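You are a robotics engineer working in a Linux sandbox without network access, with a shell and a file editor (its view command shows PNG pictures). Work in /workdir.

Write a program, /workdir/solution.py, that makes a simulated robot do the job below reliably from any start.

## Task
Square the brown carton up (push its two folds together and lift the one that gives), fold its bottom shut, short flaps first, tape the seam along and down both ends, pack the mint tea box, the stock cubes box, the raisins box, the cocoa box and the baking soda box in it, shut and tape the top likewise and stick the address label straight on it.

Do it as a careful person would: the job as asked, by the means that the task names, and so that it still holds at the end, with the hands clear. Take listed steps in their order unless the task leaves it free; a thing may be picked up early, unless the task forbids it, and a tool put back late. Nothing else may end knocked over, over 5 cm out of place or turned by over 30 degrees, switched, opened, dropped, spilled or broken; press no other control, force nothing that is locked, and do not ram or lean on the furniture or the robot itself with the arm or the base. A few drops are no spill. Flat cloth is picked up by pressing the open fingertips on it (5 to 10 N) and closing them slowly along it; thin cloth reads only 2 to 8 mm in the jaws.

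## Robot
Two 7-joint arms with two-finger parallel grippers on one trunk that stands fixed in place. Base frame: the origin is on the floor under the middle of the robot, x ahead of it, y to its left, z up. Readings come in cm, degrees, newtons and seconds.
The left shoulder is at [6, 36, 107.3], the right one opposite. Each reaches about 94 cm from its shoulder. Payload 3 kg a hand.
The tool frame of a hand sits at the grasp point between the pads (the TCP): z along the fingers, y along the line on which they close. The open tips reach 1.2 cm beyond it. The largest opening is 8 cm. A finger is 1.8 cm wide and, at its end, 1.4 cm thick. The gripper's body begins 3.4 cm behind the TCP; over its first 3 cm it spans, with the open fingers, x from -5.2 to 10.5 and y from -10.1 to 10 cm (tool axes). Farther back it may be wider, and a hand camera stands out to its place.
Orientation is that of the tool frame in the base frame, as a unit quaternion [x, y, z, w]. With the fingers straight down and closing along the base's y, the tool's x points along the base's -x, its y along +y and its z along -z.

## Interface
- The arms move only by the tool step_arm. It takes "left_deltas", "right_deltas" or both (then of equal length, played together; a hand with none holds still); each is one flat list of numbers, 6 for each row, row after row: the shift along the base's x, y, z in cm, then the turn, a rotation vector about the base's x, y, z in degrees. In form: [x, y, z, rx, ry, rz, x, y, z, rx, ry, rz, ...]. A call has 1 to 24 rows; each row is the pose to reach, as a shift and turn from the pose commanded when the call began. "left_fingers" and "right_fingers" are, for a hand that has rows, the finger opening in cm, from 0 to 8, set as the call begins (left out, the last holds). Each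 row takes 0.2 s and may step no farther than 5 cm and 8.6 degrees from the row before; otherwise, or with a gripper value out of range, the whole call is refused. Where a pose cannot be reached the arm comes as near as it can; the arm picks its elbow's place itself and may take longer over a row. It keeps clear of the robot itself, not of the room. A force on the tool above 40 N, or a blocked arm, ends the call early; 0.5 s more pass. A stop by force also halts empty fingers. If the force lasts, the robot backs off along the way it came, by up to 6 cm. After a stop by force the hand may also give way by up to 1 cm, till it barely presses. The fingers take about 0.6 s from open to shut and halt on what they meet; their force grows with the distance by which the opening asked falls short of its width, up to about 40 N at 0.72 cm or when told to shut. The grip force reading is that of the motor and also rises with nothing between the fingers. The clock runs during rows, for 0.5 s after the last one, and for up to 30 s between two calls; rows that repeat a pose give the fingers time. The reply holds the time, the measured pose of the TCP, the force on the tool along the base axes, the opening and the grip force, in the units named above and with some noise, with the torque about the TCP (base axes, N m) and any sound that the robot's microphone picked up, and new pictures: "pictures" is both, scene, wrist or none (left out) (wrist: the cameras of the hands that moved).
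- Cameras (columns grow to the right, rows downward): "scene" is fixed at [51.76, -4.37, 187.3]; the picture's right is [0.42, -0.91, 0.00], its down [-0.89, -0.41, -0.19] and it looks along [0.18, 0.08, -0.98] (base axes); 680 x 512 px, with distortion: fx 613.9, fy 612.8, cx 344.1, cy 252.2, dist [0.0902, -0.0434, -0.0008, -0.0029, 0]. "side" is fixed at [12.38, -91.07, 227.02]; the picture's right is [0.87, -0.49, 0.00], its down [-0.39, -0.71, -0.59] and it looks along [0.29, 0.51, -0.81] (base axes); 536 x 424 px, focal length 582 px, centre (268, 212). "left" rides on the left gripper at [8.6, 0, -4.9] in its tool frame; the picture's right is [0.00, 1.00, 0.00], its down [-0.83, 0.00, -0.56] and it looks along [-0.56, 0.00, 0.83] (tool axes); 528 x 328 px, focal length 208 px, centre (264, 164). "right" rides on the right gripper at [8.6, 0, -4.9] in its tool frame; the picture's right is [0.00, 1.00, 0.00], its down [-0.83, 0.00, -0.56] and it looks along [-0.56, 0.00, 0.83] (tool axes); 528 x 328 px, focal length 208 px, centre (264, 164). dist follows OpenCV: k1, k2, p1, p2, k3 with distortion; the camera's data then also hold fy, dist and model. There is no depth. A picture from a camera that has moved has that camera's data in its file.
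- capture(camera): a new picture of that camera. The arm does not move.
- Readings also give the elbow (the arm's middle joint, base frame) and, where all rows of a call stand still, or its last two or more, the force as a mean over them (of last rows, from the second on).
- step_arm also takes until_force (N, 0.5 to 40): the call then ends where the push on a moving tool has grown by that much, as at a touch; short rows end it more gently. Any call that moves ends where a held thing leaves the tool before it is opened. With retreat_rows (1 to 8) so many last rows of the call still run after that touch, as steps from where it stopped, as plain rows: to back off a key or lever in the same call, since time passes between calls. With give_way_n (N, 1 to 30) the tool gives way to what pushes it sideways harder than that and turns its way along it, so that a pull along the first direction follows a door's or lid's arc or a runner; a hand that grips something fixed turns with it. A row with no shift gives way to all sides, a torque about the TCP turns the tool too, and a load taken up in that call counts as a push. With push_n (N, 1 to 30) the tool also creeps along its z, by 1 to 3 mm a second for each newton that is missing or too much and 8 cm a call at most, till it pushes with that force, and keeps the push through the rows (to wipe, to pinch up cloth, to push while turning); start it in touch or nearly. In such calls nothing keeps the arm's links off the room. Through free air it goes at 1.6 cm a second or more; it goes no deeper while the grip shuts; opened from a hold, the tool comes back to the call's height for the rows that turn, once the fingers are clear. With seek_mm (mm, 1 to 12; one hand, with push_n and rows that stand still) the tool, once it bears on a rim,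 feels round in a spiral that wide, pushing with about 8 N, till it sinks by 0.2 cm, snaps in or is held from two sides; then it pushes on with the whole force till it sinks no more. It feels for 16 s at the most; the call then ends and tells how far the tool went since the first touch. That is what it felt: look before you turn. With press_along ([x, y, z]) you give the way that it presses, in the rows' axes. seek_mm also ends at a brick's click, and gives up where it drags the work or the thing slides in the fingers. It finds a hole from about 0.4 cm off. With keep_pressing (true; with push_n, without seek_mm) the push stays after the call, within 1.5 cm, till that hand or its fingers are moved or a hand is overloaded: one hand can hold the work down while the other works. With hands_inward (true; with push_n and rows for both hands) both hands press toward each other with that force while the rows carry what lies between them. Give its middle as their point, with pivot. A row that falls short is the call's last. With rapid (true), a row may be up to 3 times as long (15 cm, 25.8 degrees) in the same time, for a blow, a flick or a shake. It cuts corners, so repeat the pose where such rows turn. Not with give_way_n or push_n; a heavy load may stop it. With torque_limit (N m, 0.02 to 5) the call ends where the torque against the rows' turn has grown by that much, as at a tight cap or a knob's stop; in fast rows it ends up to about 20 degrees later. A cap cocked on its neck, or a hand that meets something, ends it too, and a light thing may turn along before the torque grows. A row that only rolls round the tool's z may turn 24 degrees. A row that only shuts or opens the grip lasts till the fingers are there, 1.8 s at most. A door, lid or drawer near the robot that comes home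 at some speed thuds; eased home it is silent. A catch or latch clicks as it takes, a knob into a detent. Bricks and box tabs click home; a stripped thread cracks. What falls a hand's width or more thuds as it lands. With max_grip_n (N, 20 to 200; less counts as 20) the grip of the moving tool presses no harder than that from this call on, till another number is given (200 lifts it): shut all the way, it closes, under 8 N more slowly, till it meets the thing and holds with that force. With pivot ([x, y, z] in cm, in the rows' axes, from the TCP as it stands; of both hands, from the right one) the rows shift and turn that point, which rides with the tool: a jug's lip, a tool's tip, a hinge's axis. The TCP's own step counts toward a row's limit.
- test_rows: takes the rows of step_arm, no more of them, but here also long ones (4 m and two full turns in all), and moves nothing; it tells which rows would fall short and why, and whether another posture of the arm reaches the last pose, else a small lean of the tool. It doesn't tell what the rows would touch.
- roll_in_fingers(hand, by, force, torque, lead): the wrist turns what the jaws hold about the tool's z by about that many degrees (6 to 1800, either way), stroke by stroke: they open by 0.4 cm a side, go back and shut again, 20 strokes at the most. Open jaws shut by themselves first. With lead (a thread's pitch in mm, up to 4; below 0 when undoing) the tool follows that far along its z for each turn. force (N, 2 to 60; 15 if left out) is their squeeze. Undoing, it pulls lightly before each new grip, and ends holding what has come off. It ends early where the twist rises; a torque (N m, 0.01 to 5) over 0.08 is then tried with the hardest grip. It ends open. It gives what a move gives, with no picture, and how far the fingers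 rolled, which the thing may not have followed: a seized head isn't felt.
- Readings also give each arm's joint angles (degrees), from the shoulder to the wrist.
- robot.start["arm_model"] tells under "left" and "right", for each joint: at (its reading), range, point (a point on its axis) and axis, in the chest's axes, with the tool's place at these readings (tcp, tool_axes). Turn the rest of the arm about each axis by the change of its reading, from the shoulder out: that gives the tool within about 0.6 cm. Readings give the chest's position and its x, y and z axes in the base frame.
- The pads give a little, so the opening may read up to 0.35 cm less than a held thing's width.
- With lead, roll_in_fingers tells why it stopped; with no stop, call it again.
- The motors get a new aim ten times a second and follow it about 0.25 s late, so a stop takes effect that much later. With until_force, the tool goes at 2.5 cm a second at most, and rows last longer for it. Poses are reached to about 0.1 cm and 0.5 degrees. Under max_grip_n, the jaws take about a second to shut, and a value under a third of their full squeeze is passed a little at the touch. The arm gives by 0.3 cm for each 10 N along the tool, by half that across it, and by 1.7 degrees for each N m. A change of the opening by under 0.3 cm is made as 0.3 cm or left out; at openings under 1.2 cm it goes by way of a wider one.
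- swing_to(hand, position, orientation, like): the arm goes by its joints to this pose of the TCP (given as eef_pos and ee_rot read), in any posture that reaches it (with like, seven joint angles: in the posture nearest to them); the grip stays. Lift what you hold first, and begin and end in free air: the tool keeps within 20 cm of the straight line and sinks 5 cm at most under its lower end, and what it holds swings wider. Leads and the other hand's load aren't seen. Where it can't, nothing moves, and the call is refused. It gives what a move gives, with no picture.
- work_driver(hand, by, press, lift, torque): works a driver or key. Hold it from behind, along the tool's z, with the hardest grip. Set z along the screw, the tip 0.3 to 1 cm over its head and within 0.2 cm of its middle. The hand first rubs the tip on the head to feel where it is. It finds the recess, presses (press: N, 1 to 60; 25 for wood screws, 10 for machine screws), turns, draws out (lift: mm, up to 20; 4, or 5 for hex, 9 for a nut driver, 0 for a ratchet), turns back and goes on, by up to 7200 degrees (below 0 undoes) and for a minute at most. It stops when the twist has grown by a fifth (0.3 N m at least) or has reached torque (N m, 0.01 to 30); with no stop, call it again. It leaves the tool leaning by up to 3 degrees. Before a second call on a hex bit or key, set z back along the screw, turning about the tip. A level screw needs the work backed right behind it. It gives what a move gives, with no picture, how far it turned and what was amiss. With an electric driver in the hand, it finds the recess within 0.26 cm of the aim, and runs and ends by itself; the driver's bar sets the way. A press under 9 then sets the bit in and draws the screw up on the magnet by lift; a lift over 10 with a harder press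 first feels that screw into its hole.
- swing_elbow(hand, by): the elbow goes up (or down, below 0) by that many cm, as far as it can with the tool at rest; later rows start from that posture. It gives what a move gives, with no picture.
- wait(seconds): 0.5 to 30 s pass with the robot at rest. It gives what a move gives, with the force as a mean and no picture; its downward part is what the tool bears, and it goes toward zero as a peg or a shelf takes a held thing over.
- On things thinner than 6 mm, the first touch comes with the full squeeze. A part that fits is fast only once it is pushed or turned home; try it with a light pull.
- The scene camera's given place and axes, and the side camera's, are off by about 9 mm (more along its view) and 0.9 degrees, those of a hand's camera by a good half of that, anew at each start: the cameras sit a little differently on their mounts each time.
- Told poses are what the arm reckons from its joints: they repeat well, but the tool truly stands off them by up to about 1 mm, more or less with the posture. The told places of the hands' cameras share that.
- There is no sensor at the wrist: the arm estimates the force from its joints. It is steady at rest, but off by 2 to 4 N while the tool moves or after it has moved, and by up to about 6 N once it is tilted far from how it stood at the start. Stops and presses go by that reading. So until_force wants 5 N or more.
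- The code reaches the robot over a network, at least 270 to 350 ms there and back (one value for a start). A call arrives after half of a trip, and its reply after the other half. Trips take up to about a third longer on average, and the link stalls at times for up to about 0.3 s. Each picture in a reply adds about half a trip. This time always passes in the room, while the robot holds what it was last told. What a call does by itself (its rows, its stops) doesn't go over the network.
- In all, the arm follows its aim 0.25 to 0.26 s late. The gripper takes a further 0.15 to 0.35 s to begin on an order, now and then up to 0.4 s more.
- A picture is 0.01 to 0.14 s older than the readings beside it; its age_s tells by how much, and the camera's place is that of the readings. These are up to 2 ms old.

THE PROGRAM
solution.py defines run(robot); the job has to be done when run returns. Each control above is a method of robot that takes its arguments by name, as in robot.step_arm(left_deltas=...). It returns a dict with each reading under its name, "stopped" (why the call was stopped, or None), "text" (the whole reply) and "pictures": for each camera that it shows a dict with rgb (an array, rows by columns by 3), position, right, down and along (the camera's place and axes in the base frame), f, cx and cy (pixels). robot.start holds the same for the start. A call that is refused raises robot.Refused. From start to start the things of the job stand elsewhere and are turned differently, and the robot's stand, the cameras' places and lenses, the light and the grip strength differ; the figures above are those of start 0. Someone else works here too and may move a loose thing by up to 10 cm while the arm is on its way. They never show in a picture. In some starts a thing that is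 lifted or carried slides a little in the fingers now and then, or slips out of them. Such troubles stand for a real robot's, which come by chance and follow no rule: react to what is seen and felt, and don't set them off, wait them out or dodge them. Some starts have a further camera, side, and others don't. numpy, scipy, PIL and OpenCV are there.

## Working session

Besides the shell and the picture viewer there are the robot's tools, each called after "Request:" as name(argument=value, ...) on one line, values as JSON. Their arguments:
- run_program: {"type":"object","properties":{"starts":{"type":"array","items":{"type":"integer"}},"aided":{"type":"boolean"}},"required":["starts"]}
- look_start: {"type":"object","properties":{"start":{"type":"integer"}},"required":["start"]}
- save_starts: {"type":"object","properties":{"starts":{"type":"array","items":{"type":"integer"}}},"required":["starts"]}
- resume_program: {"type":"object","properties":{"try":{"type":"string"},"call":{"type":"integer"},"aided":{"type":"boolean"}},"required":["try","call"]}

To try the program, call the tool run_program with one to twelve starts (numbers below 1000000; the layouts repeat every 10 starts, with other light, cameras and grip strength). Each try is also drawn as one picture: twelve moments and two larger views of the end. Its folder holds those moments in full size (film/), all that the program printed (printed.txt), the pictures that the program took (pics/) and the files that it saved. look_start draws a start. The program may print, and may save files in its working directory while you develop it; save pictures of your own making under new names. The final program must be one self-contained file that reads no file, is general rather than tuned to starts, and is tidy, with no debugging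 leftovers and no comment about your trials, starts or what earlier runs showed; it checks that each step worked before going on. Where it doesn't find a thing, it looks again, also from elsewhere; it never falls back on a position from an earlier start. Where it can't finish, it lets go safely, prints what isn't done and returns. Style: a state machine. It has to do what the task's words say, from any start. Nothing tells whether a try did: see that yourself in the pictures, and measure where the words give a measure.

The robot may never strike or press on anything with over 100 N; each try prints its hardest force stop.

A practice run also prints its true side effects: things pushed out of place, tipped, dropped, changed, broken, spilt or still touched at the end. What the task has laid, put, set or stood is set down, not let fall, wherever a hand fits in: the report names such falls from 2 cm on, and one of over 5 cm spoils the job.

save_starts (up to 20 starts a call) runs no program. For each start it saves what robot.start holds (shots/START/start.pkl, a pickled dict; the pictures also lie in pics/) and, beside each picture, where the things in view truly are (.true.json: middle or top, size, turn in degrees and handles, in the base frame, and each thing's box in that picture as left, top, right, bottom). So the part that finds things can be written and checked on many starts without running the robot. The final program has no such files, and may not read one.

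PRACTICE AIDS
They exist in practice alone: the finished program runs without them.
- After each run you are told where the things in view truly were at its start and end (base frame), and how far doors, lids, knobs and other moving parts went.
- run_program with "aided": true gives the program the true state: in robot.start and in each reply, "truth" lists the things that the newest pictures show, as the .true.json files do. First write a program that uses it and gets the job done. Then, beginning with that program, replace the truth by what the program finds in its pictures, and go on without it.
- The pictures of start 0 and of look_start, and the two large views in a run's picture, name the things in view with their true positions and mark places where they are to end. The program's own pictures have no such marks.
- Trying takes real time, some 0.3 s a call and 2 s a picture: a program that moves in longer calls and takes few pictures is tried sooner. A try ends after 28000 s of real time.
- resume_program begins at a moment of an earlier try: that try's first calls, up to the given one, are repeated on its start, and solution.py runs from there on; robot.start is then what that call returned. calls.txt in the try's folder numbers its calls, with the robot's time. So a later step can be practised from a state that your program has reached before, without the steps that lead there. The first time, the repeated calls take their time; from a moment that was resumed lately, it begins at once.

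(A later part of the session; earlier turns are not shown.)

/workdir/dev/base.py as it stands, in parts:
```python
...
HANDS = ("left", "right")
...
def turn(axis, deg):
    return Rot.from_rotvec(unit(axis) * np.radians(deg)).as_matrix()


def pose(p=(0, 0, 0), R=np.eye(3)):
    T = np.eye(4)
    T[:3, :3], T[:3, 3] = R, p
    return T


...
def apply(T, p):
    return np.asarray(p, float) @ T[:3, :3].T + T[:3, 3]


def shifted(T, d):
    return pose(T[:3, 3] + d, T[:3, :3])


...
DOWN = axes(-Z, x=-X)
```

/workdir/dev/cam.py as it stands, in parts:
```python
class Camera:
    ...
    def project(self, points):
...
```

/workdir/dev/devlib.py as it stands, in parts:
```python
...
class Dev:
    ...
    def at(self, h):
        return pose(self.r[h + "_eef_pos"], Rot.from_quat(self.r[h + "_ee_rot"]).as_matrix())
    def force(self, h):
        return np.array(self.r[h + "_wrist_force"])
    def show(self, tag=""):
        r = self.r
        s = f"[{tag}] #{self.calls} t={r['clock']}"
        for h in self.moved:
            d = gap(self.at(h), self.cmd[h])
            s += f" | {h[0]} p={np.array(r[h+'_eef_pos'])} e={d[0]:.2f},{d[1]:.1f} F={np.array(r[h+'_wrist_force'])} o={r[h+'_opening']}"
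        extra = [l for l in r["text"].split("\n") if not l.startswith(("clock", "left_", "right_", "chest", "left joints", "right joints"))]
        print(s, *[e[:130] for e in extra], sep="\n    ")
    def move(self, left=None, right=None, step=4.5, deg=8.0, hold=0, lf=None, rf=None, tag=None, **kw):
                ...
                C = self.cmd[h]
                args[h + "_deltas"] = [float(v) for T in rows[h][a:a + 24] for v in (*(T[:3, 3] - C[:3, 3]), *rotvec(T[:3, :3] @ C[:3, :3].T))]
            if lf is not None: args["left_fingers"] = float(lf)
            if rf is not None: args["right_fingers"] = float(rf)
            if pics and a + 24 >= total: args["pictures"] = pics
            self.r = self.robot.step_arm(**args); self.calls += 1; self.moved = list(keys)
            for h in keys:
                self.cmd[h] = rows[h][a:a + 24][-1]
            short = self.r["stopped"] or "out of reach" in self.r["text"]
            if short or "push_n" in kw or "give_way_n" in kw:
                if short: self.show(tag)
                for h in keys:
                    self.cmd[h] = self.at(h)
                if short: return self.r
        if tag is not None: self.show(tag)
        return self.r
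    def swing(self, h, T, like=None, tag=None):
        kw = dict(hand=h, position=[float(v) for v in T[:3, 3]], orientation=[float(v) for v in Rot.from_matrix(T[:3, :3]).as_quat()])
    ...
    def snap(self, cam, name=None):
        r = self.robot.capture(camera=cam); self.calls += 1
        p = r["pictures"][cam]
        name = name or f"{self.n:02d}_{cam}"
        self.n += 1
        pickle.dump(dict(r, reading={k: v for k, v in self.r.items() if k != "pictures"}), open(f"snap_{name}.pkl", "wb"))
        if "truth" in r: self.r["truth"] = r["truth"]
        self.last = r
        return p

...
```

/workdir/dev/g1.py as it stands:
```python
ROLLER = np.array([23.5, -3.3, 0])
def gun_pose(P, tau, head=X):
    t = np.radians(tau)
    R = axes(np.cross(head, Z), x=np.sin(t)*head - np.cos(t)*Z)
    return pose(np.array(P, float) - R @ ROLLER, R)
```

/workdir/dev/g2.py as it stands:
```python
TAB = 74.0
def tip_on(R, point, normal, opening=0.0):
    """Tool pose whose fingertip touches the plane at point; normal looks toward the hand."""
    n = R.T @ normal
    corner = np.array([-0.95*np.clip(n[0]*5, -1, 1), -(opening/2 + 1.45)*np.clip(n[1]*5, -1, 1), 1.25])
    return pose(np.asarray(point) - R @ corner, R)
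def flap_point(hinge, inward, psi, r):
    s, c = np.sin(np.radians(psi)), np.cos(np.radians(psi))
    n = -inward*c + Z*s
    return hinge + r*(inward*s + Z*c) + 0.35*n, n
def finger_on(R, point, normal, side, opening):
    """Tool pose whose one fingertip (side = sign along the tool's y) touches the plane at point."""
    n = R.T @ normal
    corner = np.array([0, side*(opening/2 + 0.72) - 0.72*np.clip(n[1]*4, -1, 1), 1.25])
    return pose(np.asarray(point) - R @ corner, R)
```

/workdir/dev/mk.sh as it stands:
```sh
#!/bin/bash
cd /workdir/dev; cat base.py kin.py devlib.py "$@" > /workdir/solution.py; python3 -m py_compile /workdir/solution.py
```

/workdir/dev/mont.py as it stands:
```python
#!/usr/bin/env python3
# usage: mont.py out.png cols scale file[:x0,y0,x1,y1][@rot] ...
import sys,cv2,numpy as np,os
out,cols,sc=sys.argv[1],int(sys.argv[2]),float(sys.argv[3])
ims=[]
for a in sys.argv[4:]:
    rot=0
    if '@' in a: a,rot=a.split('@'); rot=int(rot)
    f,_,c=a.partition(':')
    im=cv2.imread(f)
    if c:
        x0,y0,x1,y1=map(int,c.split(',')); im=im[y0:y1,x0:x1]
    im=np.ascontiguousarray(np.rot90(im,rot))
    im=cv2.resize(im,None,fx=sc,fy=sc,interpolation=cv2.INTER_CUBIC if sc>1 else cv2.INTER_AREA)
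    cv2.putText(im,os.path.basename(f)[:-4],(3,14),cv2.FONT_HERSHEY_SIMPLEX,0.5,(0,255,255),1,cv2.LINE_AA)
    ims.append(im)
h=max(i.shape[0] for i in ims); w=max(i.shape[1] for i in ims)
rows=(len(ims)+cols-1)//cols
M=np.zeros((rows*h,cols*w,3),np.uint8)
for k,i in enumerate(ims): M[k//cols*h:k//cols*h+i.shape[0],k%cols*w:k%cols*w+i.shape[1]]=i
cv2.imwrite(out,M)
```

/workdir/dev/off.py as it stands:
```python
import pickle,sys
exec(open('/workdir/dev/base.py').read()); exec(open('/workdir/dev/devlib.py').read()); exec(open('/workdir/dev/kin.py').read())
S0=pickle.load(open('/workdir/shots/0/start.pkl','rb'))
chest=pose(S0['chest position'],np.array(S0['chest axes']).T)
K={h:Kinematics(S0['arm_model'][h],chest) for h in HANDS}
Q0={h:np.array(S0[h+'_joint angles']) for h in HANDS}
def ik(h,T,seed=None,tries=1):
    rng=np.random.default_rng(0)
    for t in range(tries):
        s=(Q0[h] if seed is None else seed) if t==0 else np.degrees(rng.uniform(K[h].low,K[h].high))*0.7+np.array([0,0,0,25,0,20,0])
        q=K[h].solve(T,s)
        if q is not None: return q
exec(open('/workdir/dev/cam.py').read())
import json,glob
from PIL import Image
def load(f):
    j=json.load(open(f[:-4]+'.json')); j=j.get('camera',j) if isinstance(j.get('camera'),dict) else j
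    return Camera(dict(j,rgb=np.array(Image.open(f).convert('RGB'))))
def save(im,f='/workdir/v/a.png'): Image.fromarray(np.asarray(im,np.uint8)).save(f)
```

View /workdir/v/a.png

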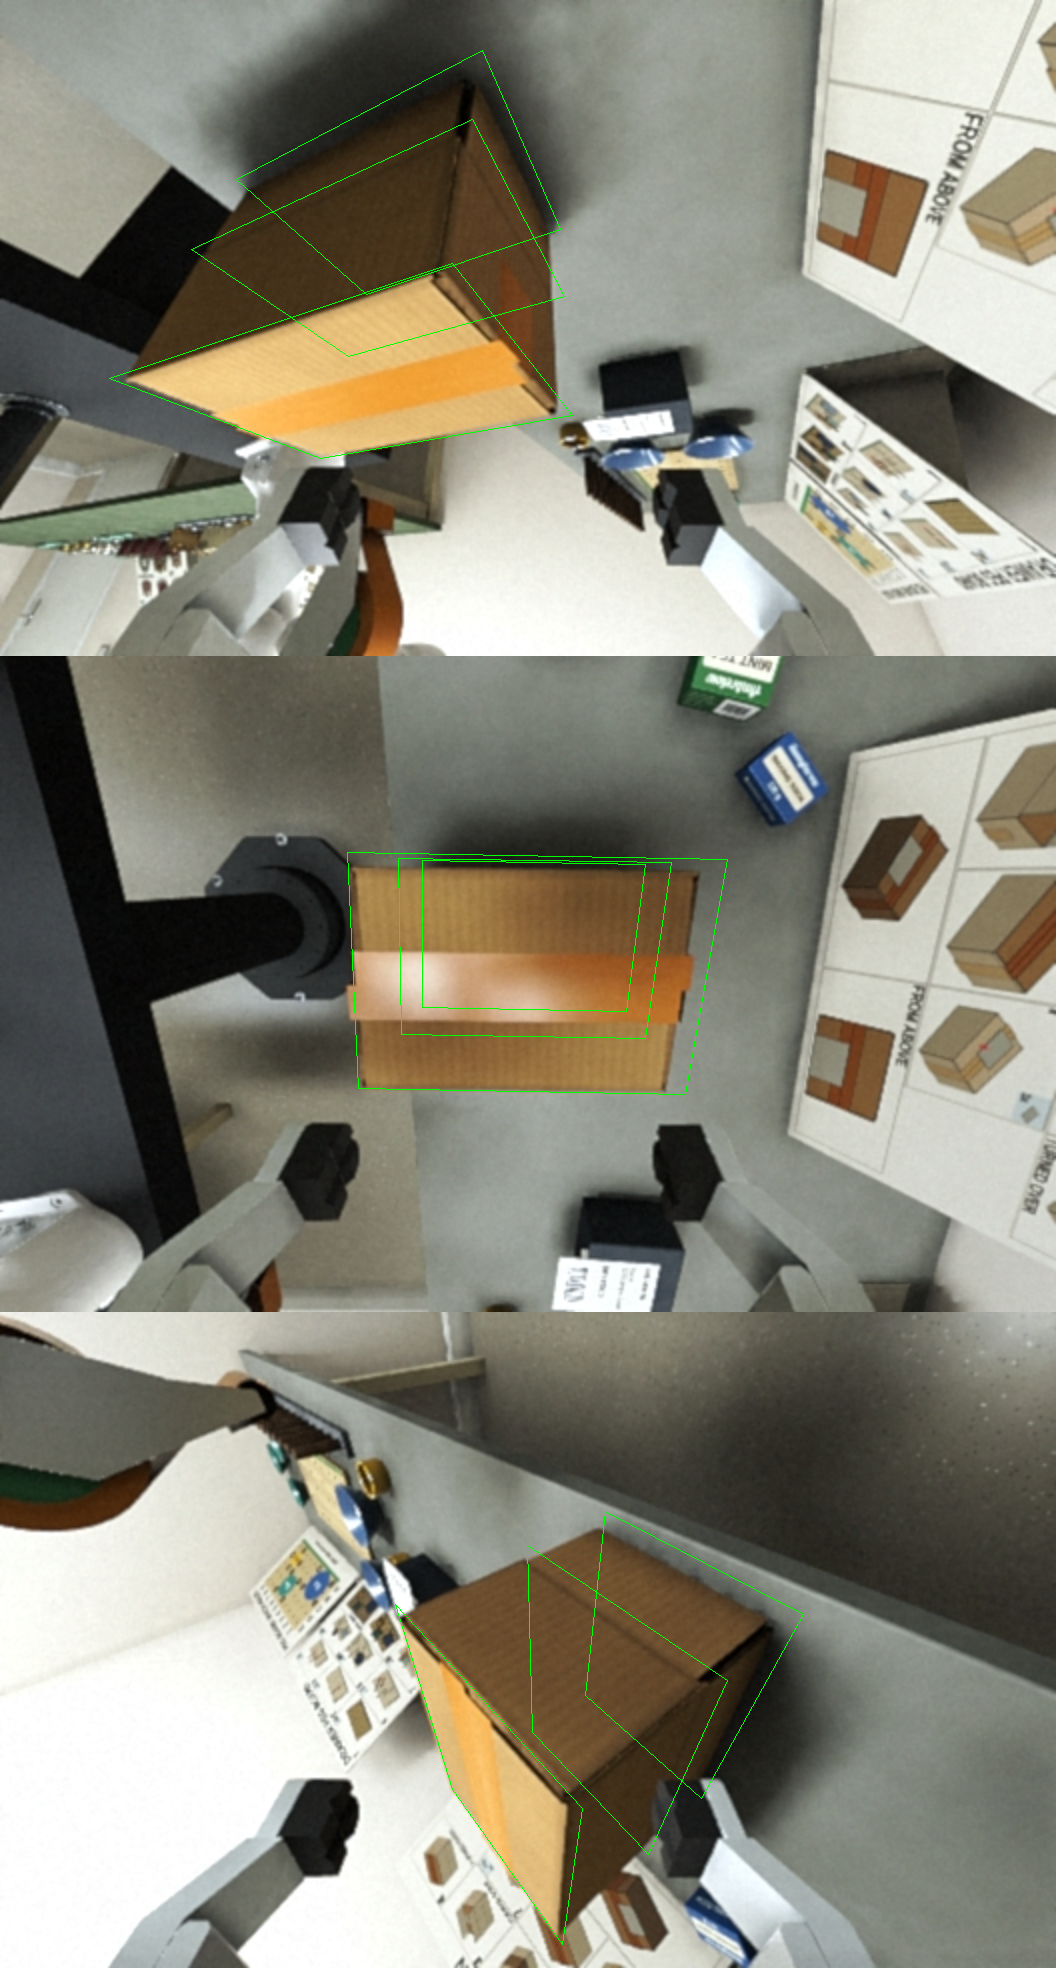

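```bash
cd /workdir/dev; python3 - <<'EOF'
exec(open('off.py').read())
for s in range(20):
    S=pickle.load(open(f'../shots/{s}/start.pkl','rb'))
    print(s,[(k,p['f'],p['rgb'].shape[:2],p['cx'],p['cy'],p.get('dist')) for k,p in S['pictures'].items() if k in HANDS])
print(sorted(glob.glob('../shots/1/pics/*')))
print(open(glob.glob('../shots/1/pics/*left.true.json')[0]).read()[:1500])
EOF
python3 mont.py ../v/a.png 4 0.9 ../shots/{0,1,2,3,4,5,6,7}/pics/*left.png ../shots/{0,1,2,3,4,5,6,7}/pics/*right.png
```

```text
0 [('right', 208.0, (328, 528), 264.0, 164.0, None), ('left', 208.0, (328, 528), 264.0, 164.0, None)]
1 [('right', 208.0, (328, 528), 264.0, 164.0, None), ('left', 208.0, (328, 528), 264.0, 164.0, None)]
2 [('right', 208.0, (328, 528), 264.0, 164.0, None), ('left', 208.0, (328, 528), 264.0, 164.0, None)]
3 [('right', 208.0, (328, 528), 264.0, 164.0, None), ('left', 208.0, (328, 528), 264.0, 164.0, None)]
4 [('right', 208.0, (328, 528), 264.0, 164.0, None), ('left', 208.0, (328, 528), 264.0, 164.0, None)]
5 [('right', 208.0, (328, 528), 264.0, 164.0, None), ('left', 208.0, (328, 528), 264.0, 164.0, None)]
6 [('right', 208.0, (328, 528), 264.0, 164.0, None), ('left', 208.0, (328, 528), 264.0, 164.0, None)]
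7 [('right', 208.0, (328, 528), 264.0, 164.0, None), ('left', 208.0, (328, 528), 264.0, 164.0, None)]
8 [('right', 208.0, (328, 528), 264.0, 164.0, None), ('left', 208.0, (328, 528), 264.0, 164.0, None)]
9 [('right', 208.0, (328, 528), 264.0, 164.0, None), ('left', 208.0, (328, 528), 264.0, 164.0, None)]
10 [('right', 208.0, (328, 528), 264.0, 164.0, None), ('left', 208.0, (328, 528), 264.0, 164.0, None)]
11 [('right', 208.0, (328, 528), 264.0, 164.0, None), ('left', 208.0, (328, 528), 264.0, 164.0, None)]
12 [('right', 208.0, (328, 528), 264.0, 164.0, None), ('left', 208.0, (328, 528), 264.0, 164.0, None)]
13 [('right', 208.0, (328, 528), 264.0, 164.0, None), ('left', 208.0, (328, 528), 264.0, 164.0, None)]
14 [('right', 208.0, (328, 528), 264.0, 164.0, None), ('left', 208.0, (328, 528), 264.0, 164.0, None)]
15 [('right', 208.0, (328, 528), 264.0, 164.0, None), ('left', 208.0, (328, 528), 264.0, 164.0, None)]
16 [('right', 208.0, (328, 528), 264.0, 164.0, None), ('left', 208.0, (328, 528), 264.0, 164.0, None)]
17 [('right', 208.0, (328, 528), 264.0, 164.0, None), ('left', 208.0, (328, 528), 264.0, 164.0, None)]
18 [('right', 208.0, (328, 528), 264.0, 164.0, None), ('left', 208.0, (328, 528), 264.0, 164.0, None)]
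19 [('right', 208.0, (328, 528), 264.0, 164.0, None), ('left', 208.0, (328, 528), 264.0, 164.0, None)]
['../shots/1/pics/000_left.json', '../shots/1/pics/000_left.png', '../shots/1/pics/000_left.true.json', '../shots/1/pics/000_right.json', '../shots/1/pics/000_right.png', '../shots/1/pics/000_right.true.json', '../shots/1/pics/000_scene.json', '../shots/1/pics/000_scene.png', '../shots/1/pics/000_scene.true.json', '../shots/1/pics/000_side.json', '../shots/1/pics/000_side.png', '../shots/1/pics/000_side.true.json']
{"time_s": 0.0, "things": [{"name": "brown carton", "centre": [71.0, 15.5, 74.2], "size": [22.0, 10.1, 0.4], "yaw": -90.0, "tilt": 0, "foot_top_z": [74.0, 74.3], "box": [101, 161, 192, 200]}, {"name": "mint tea box", "centre": [83.2, 30.3, 76.0], "size": [7.0, 5.5, 4.0], "yaw": 168.0, "tilt": 0, "foot_top_z": [74.0, 78.0], "box": [196, 209, 225, 244]}, {"name": "brown carton inside", "top": [66.5, 15.5, 81.8], "size": [20.8, 13.8], "yaw": -90.0}, {"name": "stock cubes box", "centre": [59.7, 45.1, 75.3], "size": [7.2, 4.8, 2.6], "yaw": 111.0, "tilt": 0, "foot_top_z": [74.0, 76.6], "box": [252, 115, 300, 157]}, {"name": "raisins box", "centre": [69.4, 36.4, 75.6], "size": [6.8, 4.6, 3.2], "yaw": 167.0, "tilt": 0, "foot_top_z": [74.0, 77.2], "box": [217, 160, 246, 199]}, {"name": "cocoa box", "centre": [82.6, 39.1, 76.0], "size": [7.0, 5.0, 4.0], "yaw": 175.0, "tilt": 0, "foot_top_z": [74.0, 78.0], "box": [236, 208, 260, 242]}, {"name": "baking soda box", "centre": [89.3, 21.3, 75.5], "size": [6.6, 4.6, 3.0], "yaw": -49.0, "tilt": 0, "foot_top_z": [74.0, 77.0], "box": [173, 226, 196, 253]}, {"name": "address label", "centre": [74.1, -33.5, 81.5], "size": [7.6, 11.4, 0.0], "yaw": -95.0, "tilt": 0, "foot_top_z": [81.4, 81.6]}, {"name": "brown carton back bottom flap",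 "centre": [62.1, 0.5, 75.1], "handles": [[59.1, -3.1, 75.1]], "moves": "turns", "axis": [0.0, -1.0, 0.0], "pivot": [65.9, 0.5, 75.1], "now": 0.0, "shut_open": [90.0, 0.0], "box": [0, 127, 101, 164]}, {"name": "green 
```

View /workdir/v/a.png

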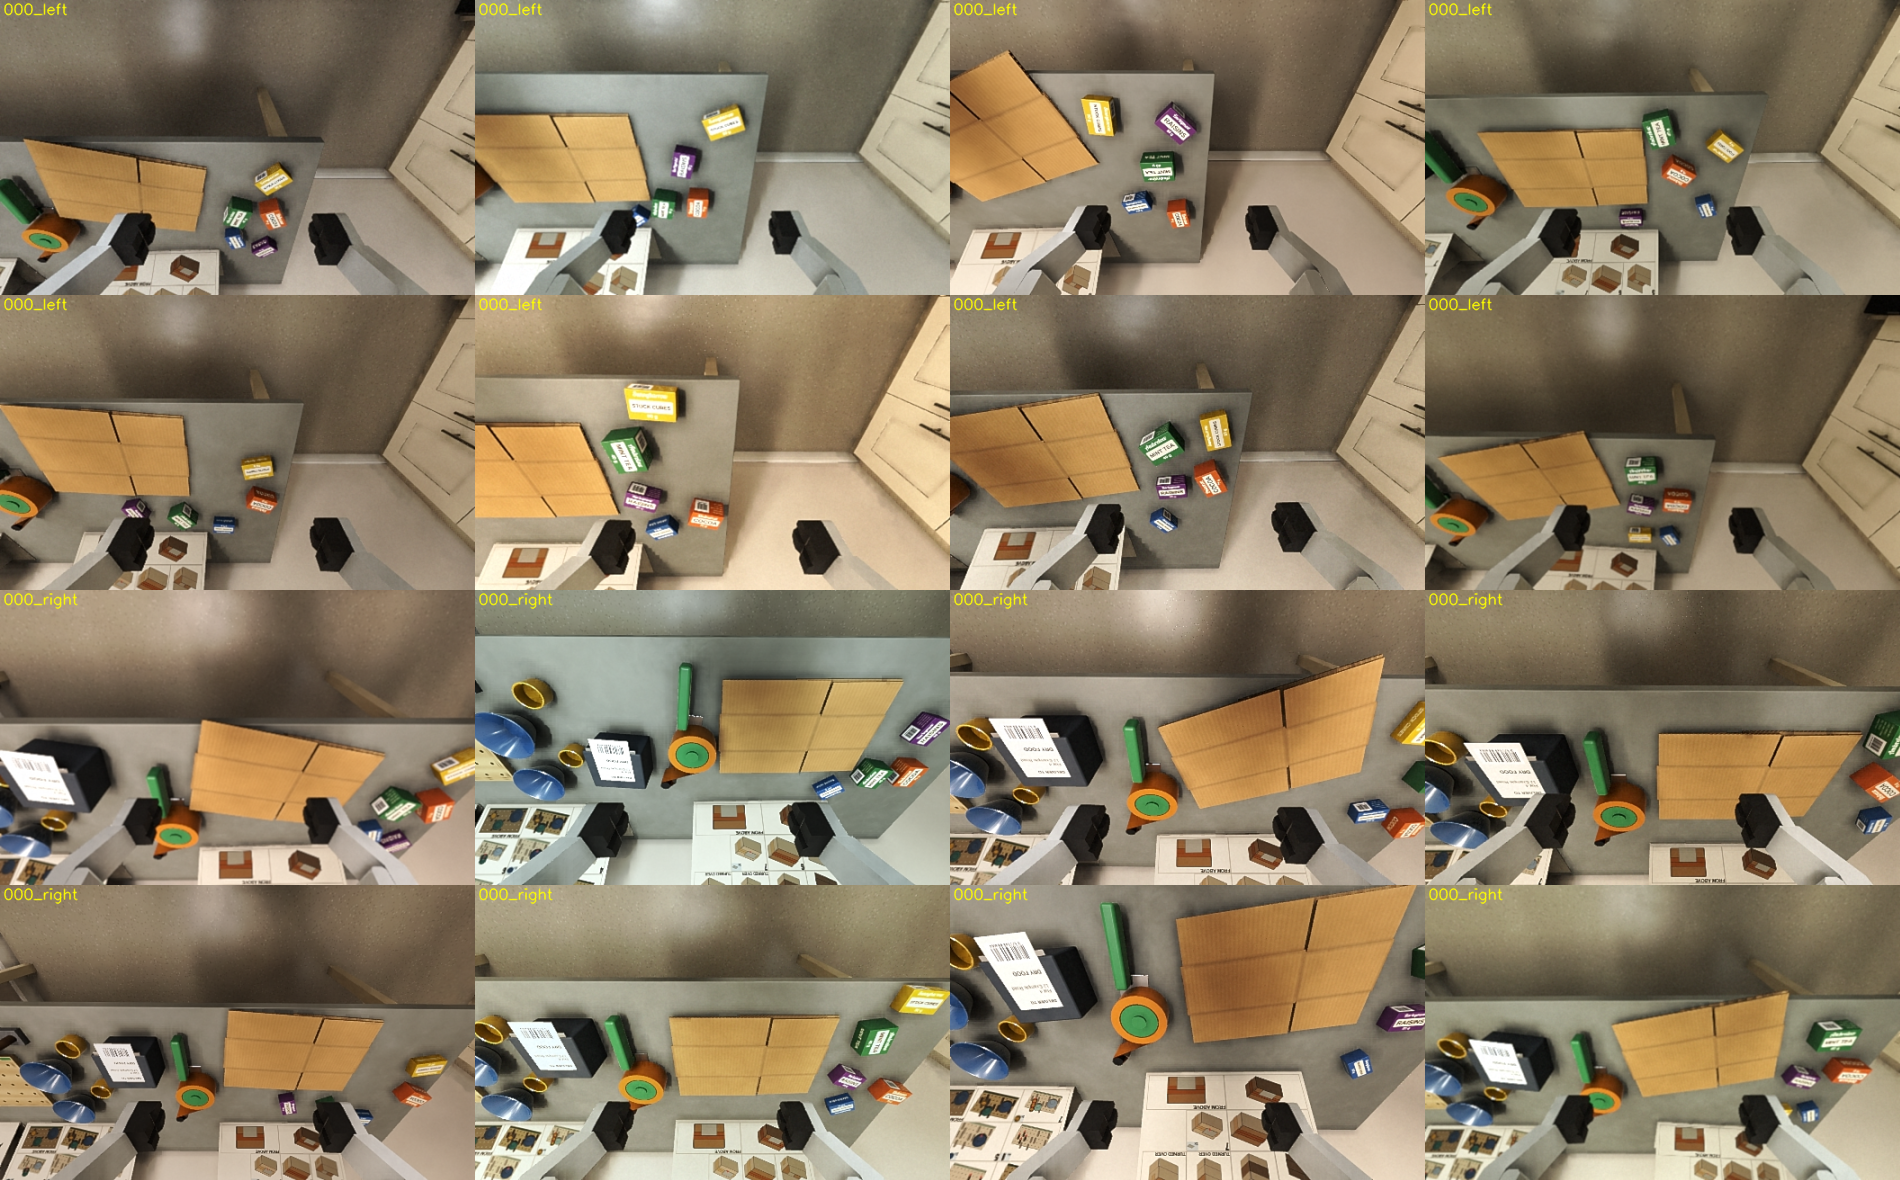

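```bash
cd /workdir/dev; cat > fitcam.py <<'EOF'
exec(open('off.py').read())
from scipy.optimize import least_squares
import itertools
for cam in sys.argv[1:]:
  for s in range(20):
    fs=glob.glob(f'../shots/{s}/pics/*{cam}.png')
    if not fs: continue
    f=fs[0]; c=load(f); T=json.load(open(f[:-4]+'.true.json'))['things']
    H,W=c.rgb.shape[:2]
    obs=[]
    for t in T:
        if 'box' in t and 'size' in t and (t['name'].endswith('box') or 'label' in t['name']):
            b=t['box']
            if b[0]<=0 or b[1]<=0 or b[2]>=W-1 or b[3]>=H-1: continue
            P=np.array(list(itertools.product((-.5,.5),repeat=3)))*t['size']@turn(Z,t['yaw']).T+t['centre']
            obs.append((P,np.array(b,float)))
    if len(obs)<3: continue
    e0,R0,K0=c.eye.copy(),c.R.copy(),c.K.copy()
    def res(x):
        c.eye=e0+R0@x[:3]; c.R=R0@Rot.from_rotvec(np.radians(x[3:6])).as_matrix(); c.K=K0.copy(); c.K[0,0]*=1+x[6]/100; c.K[1,1]*=1+x[6]/100
        r=[]
        for P,b in obs:
            u=c.project(P); r+=list(np.r_[u.min(0),u.max(0)]-b)
        return np.r_[r,x[:3]/2,x[3:6]/3,x[6]/8]
    o=least_squares(res,np.zeros(7),loss='soft_l1')
    print(cam,s,len(obs),o.x,'rms',np.round(np.median(np.abs(o.fun[:-7])),2),'before',np.round(np.median(np.abs(res(np.zeros(7))[:-7])),1))
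EOF
python3 fitcam.py left right scene
```

```text
left 0 5 [ 0.34  0.23 -0.39  0.84  0.03 -0.18 -0.06] rms 0.19 before 1.9
left 1 5 [ 0.84 -0.17 -0.21  0.5  -0.28 -0.25 -3.19] rms 0.38 before 1.8
left 2 5 [ 0.54  0.26 -0.88  0.32  0.17 -0.07 -1.28] rms 0.34 before 1.8
left 3 5 [ 0.55  0.43 -0.34  0.49  0.21  0.64 -0.4 ] rms 0.18 before 1.7
left 4 5 [ 0.16 -0.57 -0.19 -0.05  0.36 -0.37  0.98] rms 0.33 before 2.5
left 5 5 [-0.18 -0.22  0.12  0.28  0.61  0.07  0.41] rms 0.28 before 2.4
left 6 5 [-0.17  0.82  0.02  0.83 -0.46  0.2  -1.1 ] rms 0.26 before 2.0
left 7 5 [-0.1  -0.18 -0.3  -0.11  0.18 -0.52 -1.62] rms 0.15 before 1.1
left 8 5 [-0.17  0.3   0.05  0.57 -0.16 -0.06 -1.17] rms 0.24 before 1.0
left 9 5 [-0.29  0.79  0.03  0.38  0.46  0.23 -2.61] rms 0.27 before 1.4
left 10 5 [-0.35  0.53 -0.4   0.6  -0.07 -0.43 -1.47] rms 0.27 before 1.5
left 11 5 [-0.26  0.36 -0.55  0.86 -0.14  0.14 -1.19] rms 0.25 before 1.6
left 12 5 [ 0.51  0.24 -0.84  0.75 -0.07  0.27 -1.11] rms 0.28 before 0.7
left 13 5 [ 0.5   1.03 -0.1   0.14 -0.94  0.46 -1.51] rms 0.27 before 4.6
left 14 5 [-0.34 -0.18 -0.45  0.04  0.96 -0.43  2.08] rms 0.3 before 2.1
left 15 5 [ 0.25  0.61  0.05  0.94  0.1   0.21 -1.99] rms 0.28 before 0.7
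left 16 5 [ 0.3   0.29  0.45  0.74  0.03 -0.27 -2.37] rms 0.23 before 1.2
left 17 5 [-0.36  0.16  0.1   0.34  0.27  0.19 -2.19] rms 0.19 before 1.1
left 18 5 [ 0.39  0.03 -0.2   0.33 -0.04 -0.19 -1.96] rms 0.33 before 0.9
left 19 5 [-0.11 -0.07  0.06  0.17  0.04 -0.41 -0.91] rms 0.13 before 0.2
right 0 4 [ 0.51 -0.09 -2.59 -0.14 -0.71 -0.65  1.44] rms 0.35 before 2.7
right 1 5 [ 1.28  0.49 -1.17  0.28 -0.37  0.28  3.  ] rms 0.51 before 1.6
right 2 3 [ 1.39  1.08  0.48  1.84 -1.63  0.1  -1.45] rms 0.58 before 2.8
right 3 3 [ 2.6   1.47  0.44  1.88 -1.3   0.69 -2.86] rms 0.72 before 2.0
right 4 6 [-0.6  -0.53 -0.97 -0.38  0.51 -0.44  2.21] rms 0.28 before 1.2
right 5 5 [ 0.07 -0.32 -1.12  0.31  0.31  0.    2.11] rms 0.25 before 2.2
right 6 3 [ 1.17  0.48  0.6   1.02 -1.01 -0.63 -3.58] rms 0.79 before 2.3
right 7 6 [-0.17 -0.44 -0.8  -1.06 -0.4   0.12  1.6 ] rms 0.34 before 2.3
right 8 3 [ 2.24  1.79  0.76  2.29 -1.57  0.78 -5.2 ] rms 1.07 before 2.1
right 9 3 [ 1.12  1.01 -1.53  0.1  -0.83  0.36  4.14] rms 0.68 before 3.5
right 10 5 [ 1.1   0.28 -1.68 -0.54 -0.37 -0.23  2.43] rms 0.62 before 3.8
right 11 4 [ 0.82 -0.53 -2.6  -1.36 -0.65  0.24  5.71] rms 0.5 before 3.2
right 12 6 [-0.1   0.09 -1.09  0.41  0.1  -0.03  1.29] rms 0.28 before 1.2
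right 14 5 [-0.5   0.53  0.47  1.27  0.08  0.18 -0.8 ] rms 0.5 before 2.2
right 15 6 [-0.09 -0.56 -0.95 -0.01 -0.05 -0.39  1.41] rms 0.36 before 1.5
right 17 5 [-0.42 -0.14 -1.25  0.52  0.22 -0.36  0.56] rms 0.44 before 2.9
right 18 3 [ 1.35  2.14  1.13  2.99 -0.34  1.03 -2.52] rms 0.9 before 2.2
right 19 3 [-0.21  0.1  -0.31  1.24 -0.84 -0.17  0.58] rms 0.25 before 6.8
scene 0 7 [-0.25  0.49 -0.55  0.44  0.11 -0.8  -0.67] rms 0.44 before 2.9
scene 1 7 [-1.23 -0.18  0.25  0.15  0.93  0.33  0.03] rms 0.36 before 3.5
scene 2 7 [-0.5   0.73 -0.53 -0.95  0.49  0.28 -0.23] rms 0.35 before 8.2
scene 3 7 [-0.9   0.33  0.14 -0.23  0.56  0.02 -0.18] rms 0.52 before 2.8
scene 4 6 [-0.12  0.24  0.13 -0.17  0.12 -0.21 -0.53] rms 0.28 before 1.9
scene 5 6 [ 0.23 -0.66 -0.16 -0.71  0.91  1.41 -0.4 ] rms 0.3 before 8.8
scene 6 7 [-0.76 -0.31 -1.03 -0.65  0.68 -0.22  0.79] rms 0.41 before 5.8
scene 7 6 [ 0.55  0.23 -0.11  0.79  0.18 -0.35 -0.17] rms 0.24 before 5.1
scene 8 7 [-0.61 -0.61 -0.61 -0.21  0.05  0.73  1.03] rms 0.62 before 2.5
scene 9 7 [-0.32 -0.98 -0.15 -1.26  0.31  0.08 -0.64] rms 0.41 before 4.7
scene 10 7 [ 0.44 -1.67 -0.48 -1.67 -0.26  0.23  0.12] rms 0.41 before 4.6
scene 11 6 [ 0.5  -0.35 -0.09 -0.04 -0.58 -0.17 -1.83] rms 0.35 before 4.2
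scene 12 6 [ 0.21 -1.1  -0.47 -0.51 -0.   -1.01  0.41] rms 0.29 before 2.0
scene 13 7 [ 0.13  0.41 -0.24  0.23 -0.26  0.55  1.57] rms 0.33 before 0.6
scene 14 7 [-1.45 -1.03  0.89 -0.81  1.77 -0.41 -1.5 ] rms 0.56 before 11.2
scene 15 6 [ 0.57 -1.12 -0.66 -1.47 -1.04  0.02 -1.12] rms 0.24 before 10.2
scene 16 5 [ 0.16 -1.29 -0.09 -0.44  0.02 -0.49  1.82] rms 0.43 before 2.4
scene 17 6 [-0.35 -0.2  -0.1   1.14 -0.05 -0.9   1.54] rms 0.38 before 8.1
scene 18 7 [ 0.01 -0.76 -0.5   0.27 -0.81 -0.59  1.31] rms 0.5 before 7.3
scene 19 6 [ 0.77  0.74  0.39  0.24 -0.48  0.12 -0.03] rms 0.25 before 1.0
```

```bash
cd /workdir/dev; python3 - <<'EOF'
exec(open('off.py').read())
import itertools
ims=[]
for s,cam in ((1,'left'),(1,'right'),(0,'left'),(6,'right')):
    f=glob.glob(f'../shots/{s}/pics/*{cam}.png')[0]; c=load(f); T=json.load(open(f[:-4]+'.true.json'))['things']
    im=cv2.resize(c.rgb,None,fx=2,fy=2)
    for t in T:
        if 'box' in t:
            b=np.array(t['box'])*2; cv2.rectangle(im,tuple(b[:2].tolist()),tuple(b[2:].tolist()),(255,0,255))
        if t['name'].endswith('box') or t['name']=='address label':
            P=np.array([[.5,.5,.5],[.5,-.5,.5],[-.5,-.5,.5],[-.5,.5,.5]])*t['size']@turn(Z,t['yaw']).T+t['centre']
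            cv2.polylines(im,[(c.project(P)*2).astype(int)],True,(0,255,0))
        if t['name']=='brown carton':
            P=np.array([[-11.2,12.5,.8],[-11.2,-12.5,.8],[26.2,-12.5,.8],[26.2,12.5,.8]])@turn(Z,t['yaw']).T+t['centre']
            cv2.polylines(im,[(c.project(P)*2).astype(int)],True,(0,255,0))
    ims.append(im)
save(np.vstack([np.hstack(ims[:2]),np.hstack(ims[2:])]))
EOF
```

```text
(no output)
```

View /workdir/v/a.png

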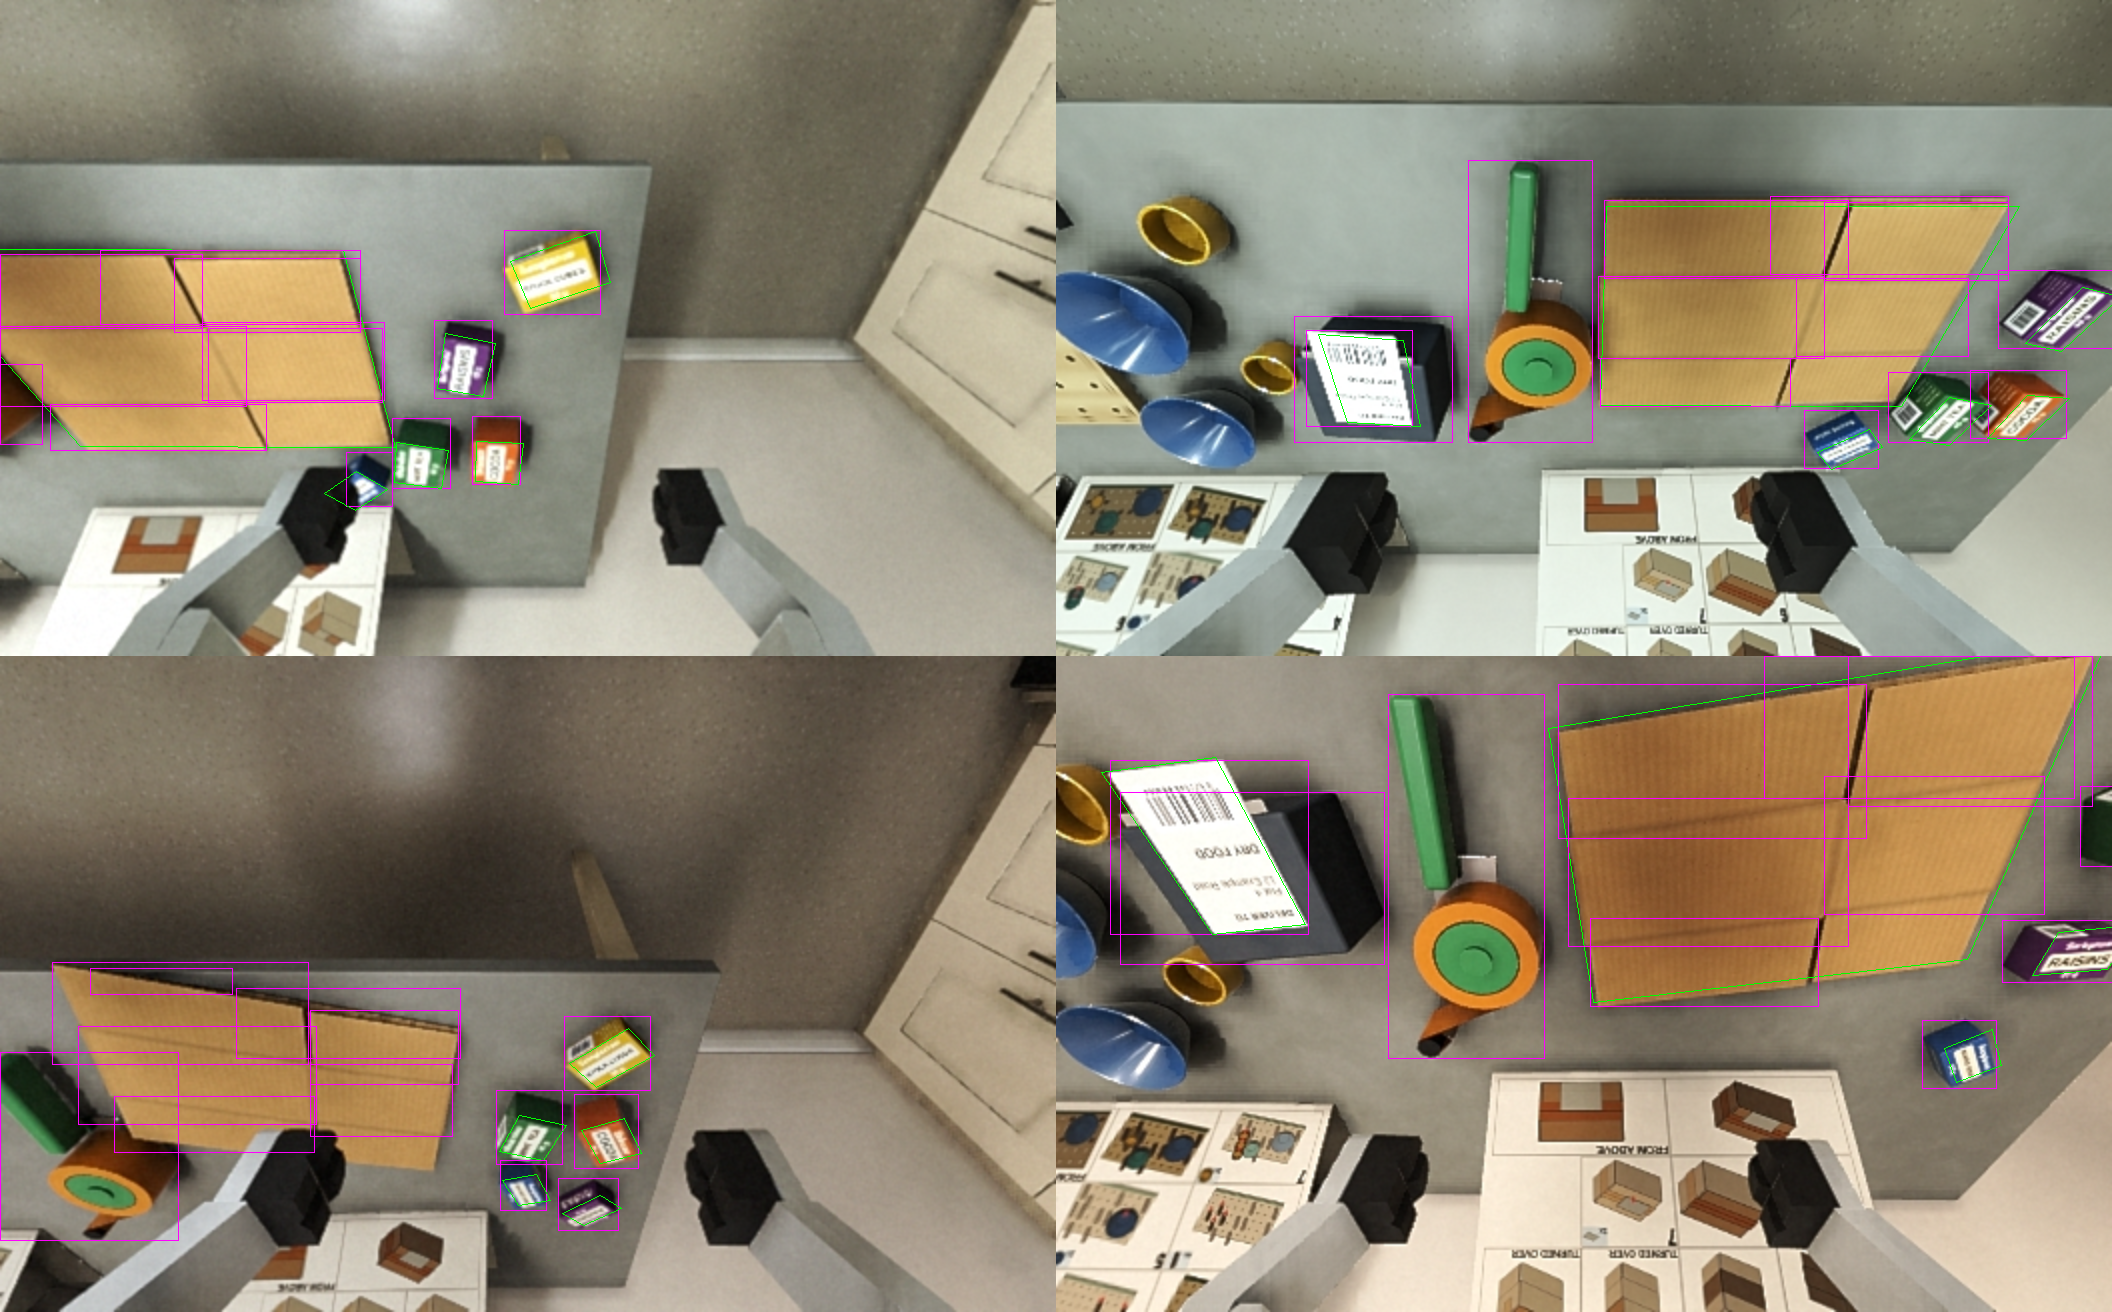

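```bash
cd /workdir; python3 - <<'EOF'
import re
s=open('dev/devlib.py').read()
s=s.replace("        if tag is not None: self.show(tag)\n        return self.r\n    def swing","        if tag is not None: self.show(tag)\n        return self.r\n    def swing")
s=s.replace("            short = self.r[\"stopped\"]","            if (tag is None or a + 24 < total) and 'heard' in self.r['text']: print('    #', self.calls, [l for l in self.r['text'].split('\\n') if 'heard' in l])\n            short = self.r[\"stopped\"]")
s=s.replace("        p = r[\"pictures\"][cam]\n","        p = r[\"pictures\"][cam]\n        if 'heard' in r['text']: print('    cap', r['text'])\n")
open('dev/devlib.py','w').write(s)
EOF
cat > dev/e18.py <<'EOF'
def run(robot):
    d = Dev(robot)
    C = np.array([64.65, 5.1, 86.6]); TOP = 92.0; FAR = 75.85; NEAR = 53.35
    TinG = pose([4.8, 0, -0.2], DOWN)
    tool = lambda P, tau: gun_pose(P, tau) @ TinG
    d.cmd["right"] = tool((NEAR-0.8, C[1], TOP-6), 80)
    def roller(): return apply(d.at("right") @ np.linalg.inv(TinG), ROLLER)
    def rep(): print("      roller", roller(), "M", d.r["right_moment"], "LF", d.force("left"))
    for tau in (50, 40, 35, 30):
        d.move(right=tool((NEAR-0.8, C[1], TOP-6), tau), step=3, deg=6, hold=2, tag=f"tilt{tau}"); rep()
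    for k in (2, 4, 7, 10, 14, 18):
        d.move(right=tool((NEAR-k, C[1], TOP-6), 35), step=2, deg=4, hold=2, tag=f"away{k}"); rep()
    d.snap("side")
    d.move(right=shifted(d.cmd["right"], Z*8-Y*25), hold=2, tag="off")
EOF
dev/mk.sh g1.py g2.py e18.py
```

```text
(no output)
```

Request:
resume_program(try="runs/029_start1", call=85, aided=true)

```text
start 1: the program ran to its end; ended at 234 s after 12 calls; force stops 0; side effects: lp carton front bottom is still touched; lp gun is still touched; picture: runs/030_start1/film.png
truly, at the start (base frame, cm): brown carton middle [71.0, 15.5, 74.2], turned -90.0 degrees; mint tea box middle [83.2, 30.3, 76.0], turned 168.0 degrees; brown carton inside top [66.5, 15.5, 81.8], turned -90.0 degrees; stock cubes box middle [59.7, 45.1, 75.3], turned 111.0 degrees; raisins box middle [69.4, 36.4, 75.6], turned 167.0 degrees; cocoa box middle [82.6, 39.1, 76.0], turned 175.0 degrees; baking soda box middle [89.3, 21.3, 75.5], turned -49.0 degrees; address label middle [74.1, -33.5, 81.5], turned -95.0 degrees; brown carton back bottom flap middle [62.1, 0.5, 75.1], turned to 0.0 degrees (shut 90.0, open 0.0); green tape gun middle [70.5, -17.2, 76.9], turned -7.0 degrees; brown carton left bottom flap middle [62.5, 19.0, 74.8], turned to 0.0 degrees (shut 90.0, open 0.0); brown carton back wall middle [71.0, 0.5, 75.1], turned to 178.0 degrees (shut 90.0, open 0.0); brown carton front bottom flap middle [62.1, 15.5, 74.2], turned to 0.0 degrees (shut 90.0, open 0.0); brown carton left wall middle [71.0, 19.0, 74.8], turned to 2.0 degrees (shut 90.0, open 0.0); label feeder middle [76.7, -33.7, 77.7], turned -95.0 degrees; brown carton back top flap middle [79.9, 0.5, 75.1], turned to 0.0 degrees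 (shut 90.0, open 0.0)
truly, at the end (base frame, cm): brown carton middle [64.9, 12.5, 86.6], turned -178.0 degrees; mint tea box middle [83.2, 30.3, 76.0], turned 168.0 degrees; brown carton inside top [65.1, 4.8, 91.1], turned -178.0 degrees; stock cubes box middle [59.7, 45.1, 75.3], turned 111.0 degrees; raisins box middle [69.4, 36.4, 75.6], turned 167.0 degrees; cocoa box middle [82.6, 39.1, 76.0], turned 175.0 degrees; baking soda box middle [89.3, 21.3, 75.5], turned -49.0 degrees; address label middle [74.1, -33.5, 81.5], turned -95.0 degrees; brown carton left bottom flap middle [72.2, 5.2, 91.2], turned to 91.8 degrees (shut 90.0, open 0.0); brown carton front bottom flap middle [65.0, 8.7, 91.7], turned to 90.4 degrees (shut 90.0, open 0.0); green tape gun middle [31.3, -18.0, 107.3], turned -2.0 degrees; brown carton left wall middle [76.0, 5.2, 86.6], turned to 87.5 degrees (shut 90.0, open 0.0); brown carton back bottom flap middle [64.6, 1.0, 91.7], turned to 90.2 degrees (shut 90.0, open 0.0); brown carton right bottom flap middle [57.4, 4.4, 91.2], turned to 92.0 degrees (shut 90.0, open 0.0); brown carton back wall middle [64.7, -2.9, 86.6], turned to 92.5 degrees (shut 90.0, open 0.0); brown carton left top flap middle [76.0, 5.2, 78.1], turned to 0.0 degrees (shut 90.0, open 0.0)
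truly, parts that move: brown carton back bottom flap turns from 90 (shut) to 0 (open) degrees: 0 at the start, 0 to 90.4 on the way, 90.2 at the end; brown carton left bottom flap turns from 90 (shut) to 0 (open) degrees: 0 at the start, 0 to 91.8 on the way, 91.8 at the end; brown carton back wall turns from 90 (shut) to 0 (open) degrees: 178 at the start, 92.5 to 178 on the way, 92.5 at the end; brown carton front bottom flap turns from 90 (shut) to 0 (open) degrees: 0 at the start, 0 to 90.4 on the way, 90.4 at the end; brown carton left wall turns from 90 (shut) to 0 (open) degrees: 2 at the start, 2 to 87.5 on the way, 87.5 at the end; brown carton back top flap turns from 90 (shut) to 0 (open) degrees: 0 at the start, 0 to 0 on the way, 0 at the end; brown carton right bottom flap turns from 90 (shut) to 0 (open) degrees: 92 at the start, 92 to 92 on the way, 92 at the end; brown carton left top flap turns from 90 (shut) to 0 (open) degrees: 0 at the start, 0 to 0 on the way, 0 at the end
[tilt50] #1 t=214.8 | r p=[ 40.34   5.35 100.57] e=0.05,0.6 F=[-2.7  0.3 -1.3] o=2.29
      roller [52.47  5.23 85.96] M [-0.24, 0.41, -0.48] LF [ 1.7  0.5 12.1]
[tilt40] #2 t=216.5 | r p=[ 43.02   5.32 102.45] e=0.04,0.2 F=[-3.6  3.2  1.5] o=2.29
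      roller [52.46  5.1  85.97] M [-0.49, 0.36, -0.64] LF [ 2.3  0.3 11.9]
[tilt35] #3 t=217.9 | r p=[ 44.2    5.44 103.34] e=0.38,0.8 F=[-12.    2.7   5. ] o=2.29
      roller [51.98  5.2  86.02] M [-0.42, 0.91, -0.66] LF [ 3.6  0.4 11.2]
[tilt30] #4 t=219.5 | r p=[ 45.66   5.57 104.06] e=0.53,0.8 F=[-14.    2.1   8. ] o=2.37
      roller [51.92  5.36 86.13] M [-0.56, 0.88, -0.62] LF [ 6.6  0.4 10.4]
[away2] #5 t=221.1 | r p=[ 43.35   5.26 103.19] e=0.05,0.2 F=[ 0.8  1.7 -1.3] o=2.37
      roller [51.35  5.02 85.97] M [-0.27, 0.37, -0.13] LF [ 2.9  0.7 12.2]
[away4] #6 t=222.6 | r p=[ 41.34   5.34 103.2 ] e=0.04,0.2 F=[-1.2  2.9  0.5] o=2.37
      roller [49.34  5.1  85.98] M [-0.46, 0.44, -0.47] LF [ 2.2  0.8 11.7]
[away7] #7 t=224.2 | r p=[ 38.36   5.3  103.19] e=0.04,0.2 F=[-0.1  2.5  0.6] o=2.37
      roller [46.36  5.09 85.97] M [-0.42, 0.31, -0.31] LF [ 2.4  0.8 11.7]
[away10] #8 t=225.8 | r p=[ 35.38   5.29 103.22] e=0.05,0.2 F=[ 0.   1.2 -1.1] o=2.37
    heard: snap
      roller [43.38  5.12 86.  ] M [-0.23, 0.36, -0.18] LF [ 2.2  0.8 11.4]
[away14] #9 t=227.5 | r p=[ 31.35   5.34 103.26] e=0.07,0.2 F=[-2.   3.5  1.1] o=2.37
      roller [39.35  5.17 86.04] M [-0.33, 0.38, -0.27] LF [ 2.2  0.5 11.6]
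[away18] #10 t=229.1 | r p=[ 27.37   5.28 103.26] e=0.07,0.2 F=[-1.   3.8 -1.9] o=2.35
      roller [35.37  5.11 86.04] M [-0.25, 0.36, -0.15] LF [ 2.3  0.5 11.4]
[off] #12 t=234.0 | r p=[ 27.34 -17.42 110.53] e=2.38,0.2 F=[-4.   3.2  0.8] o=2.33
    right hand out of reach, approached as far as the arm can: row 6 (row 6: joint 2, 5 at its end (1 is at the shoulder); short by 2.
```

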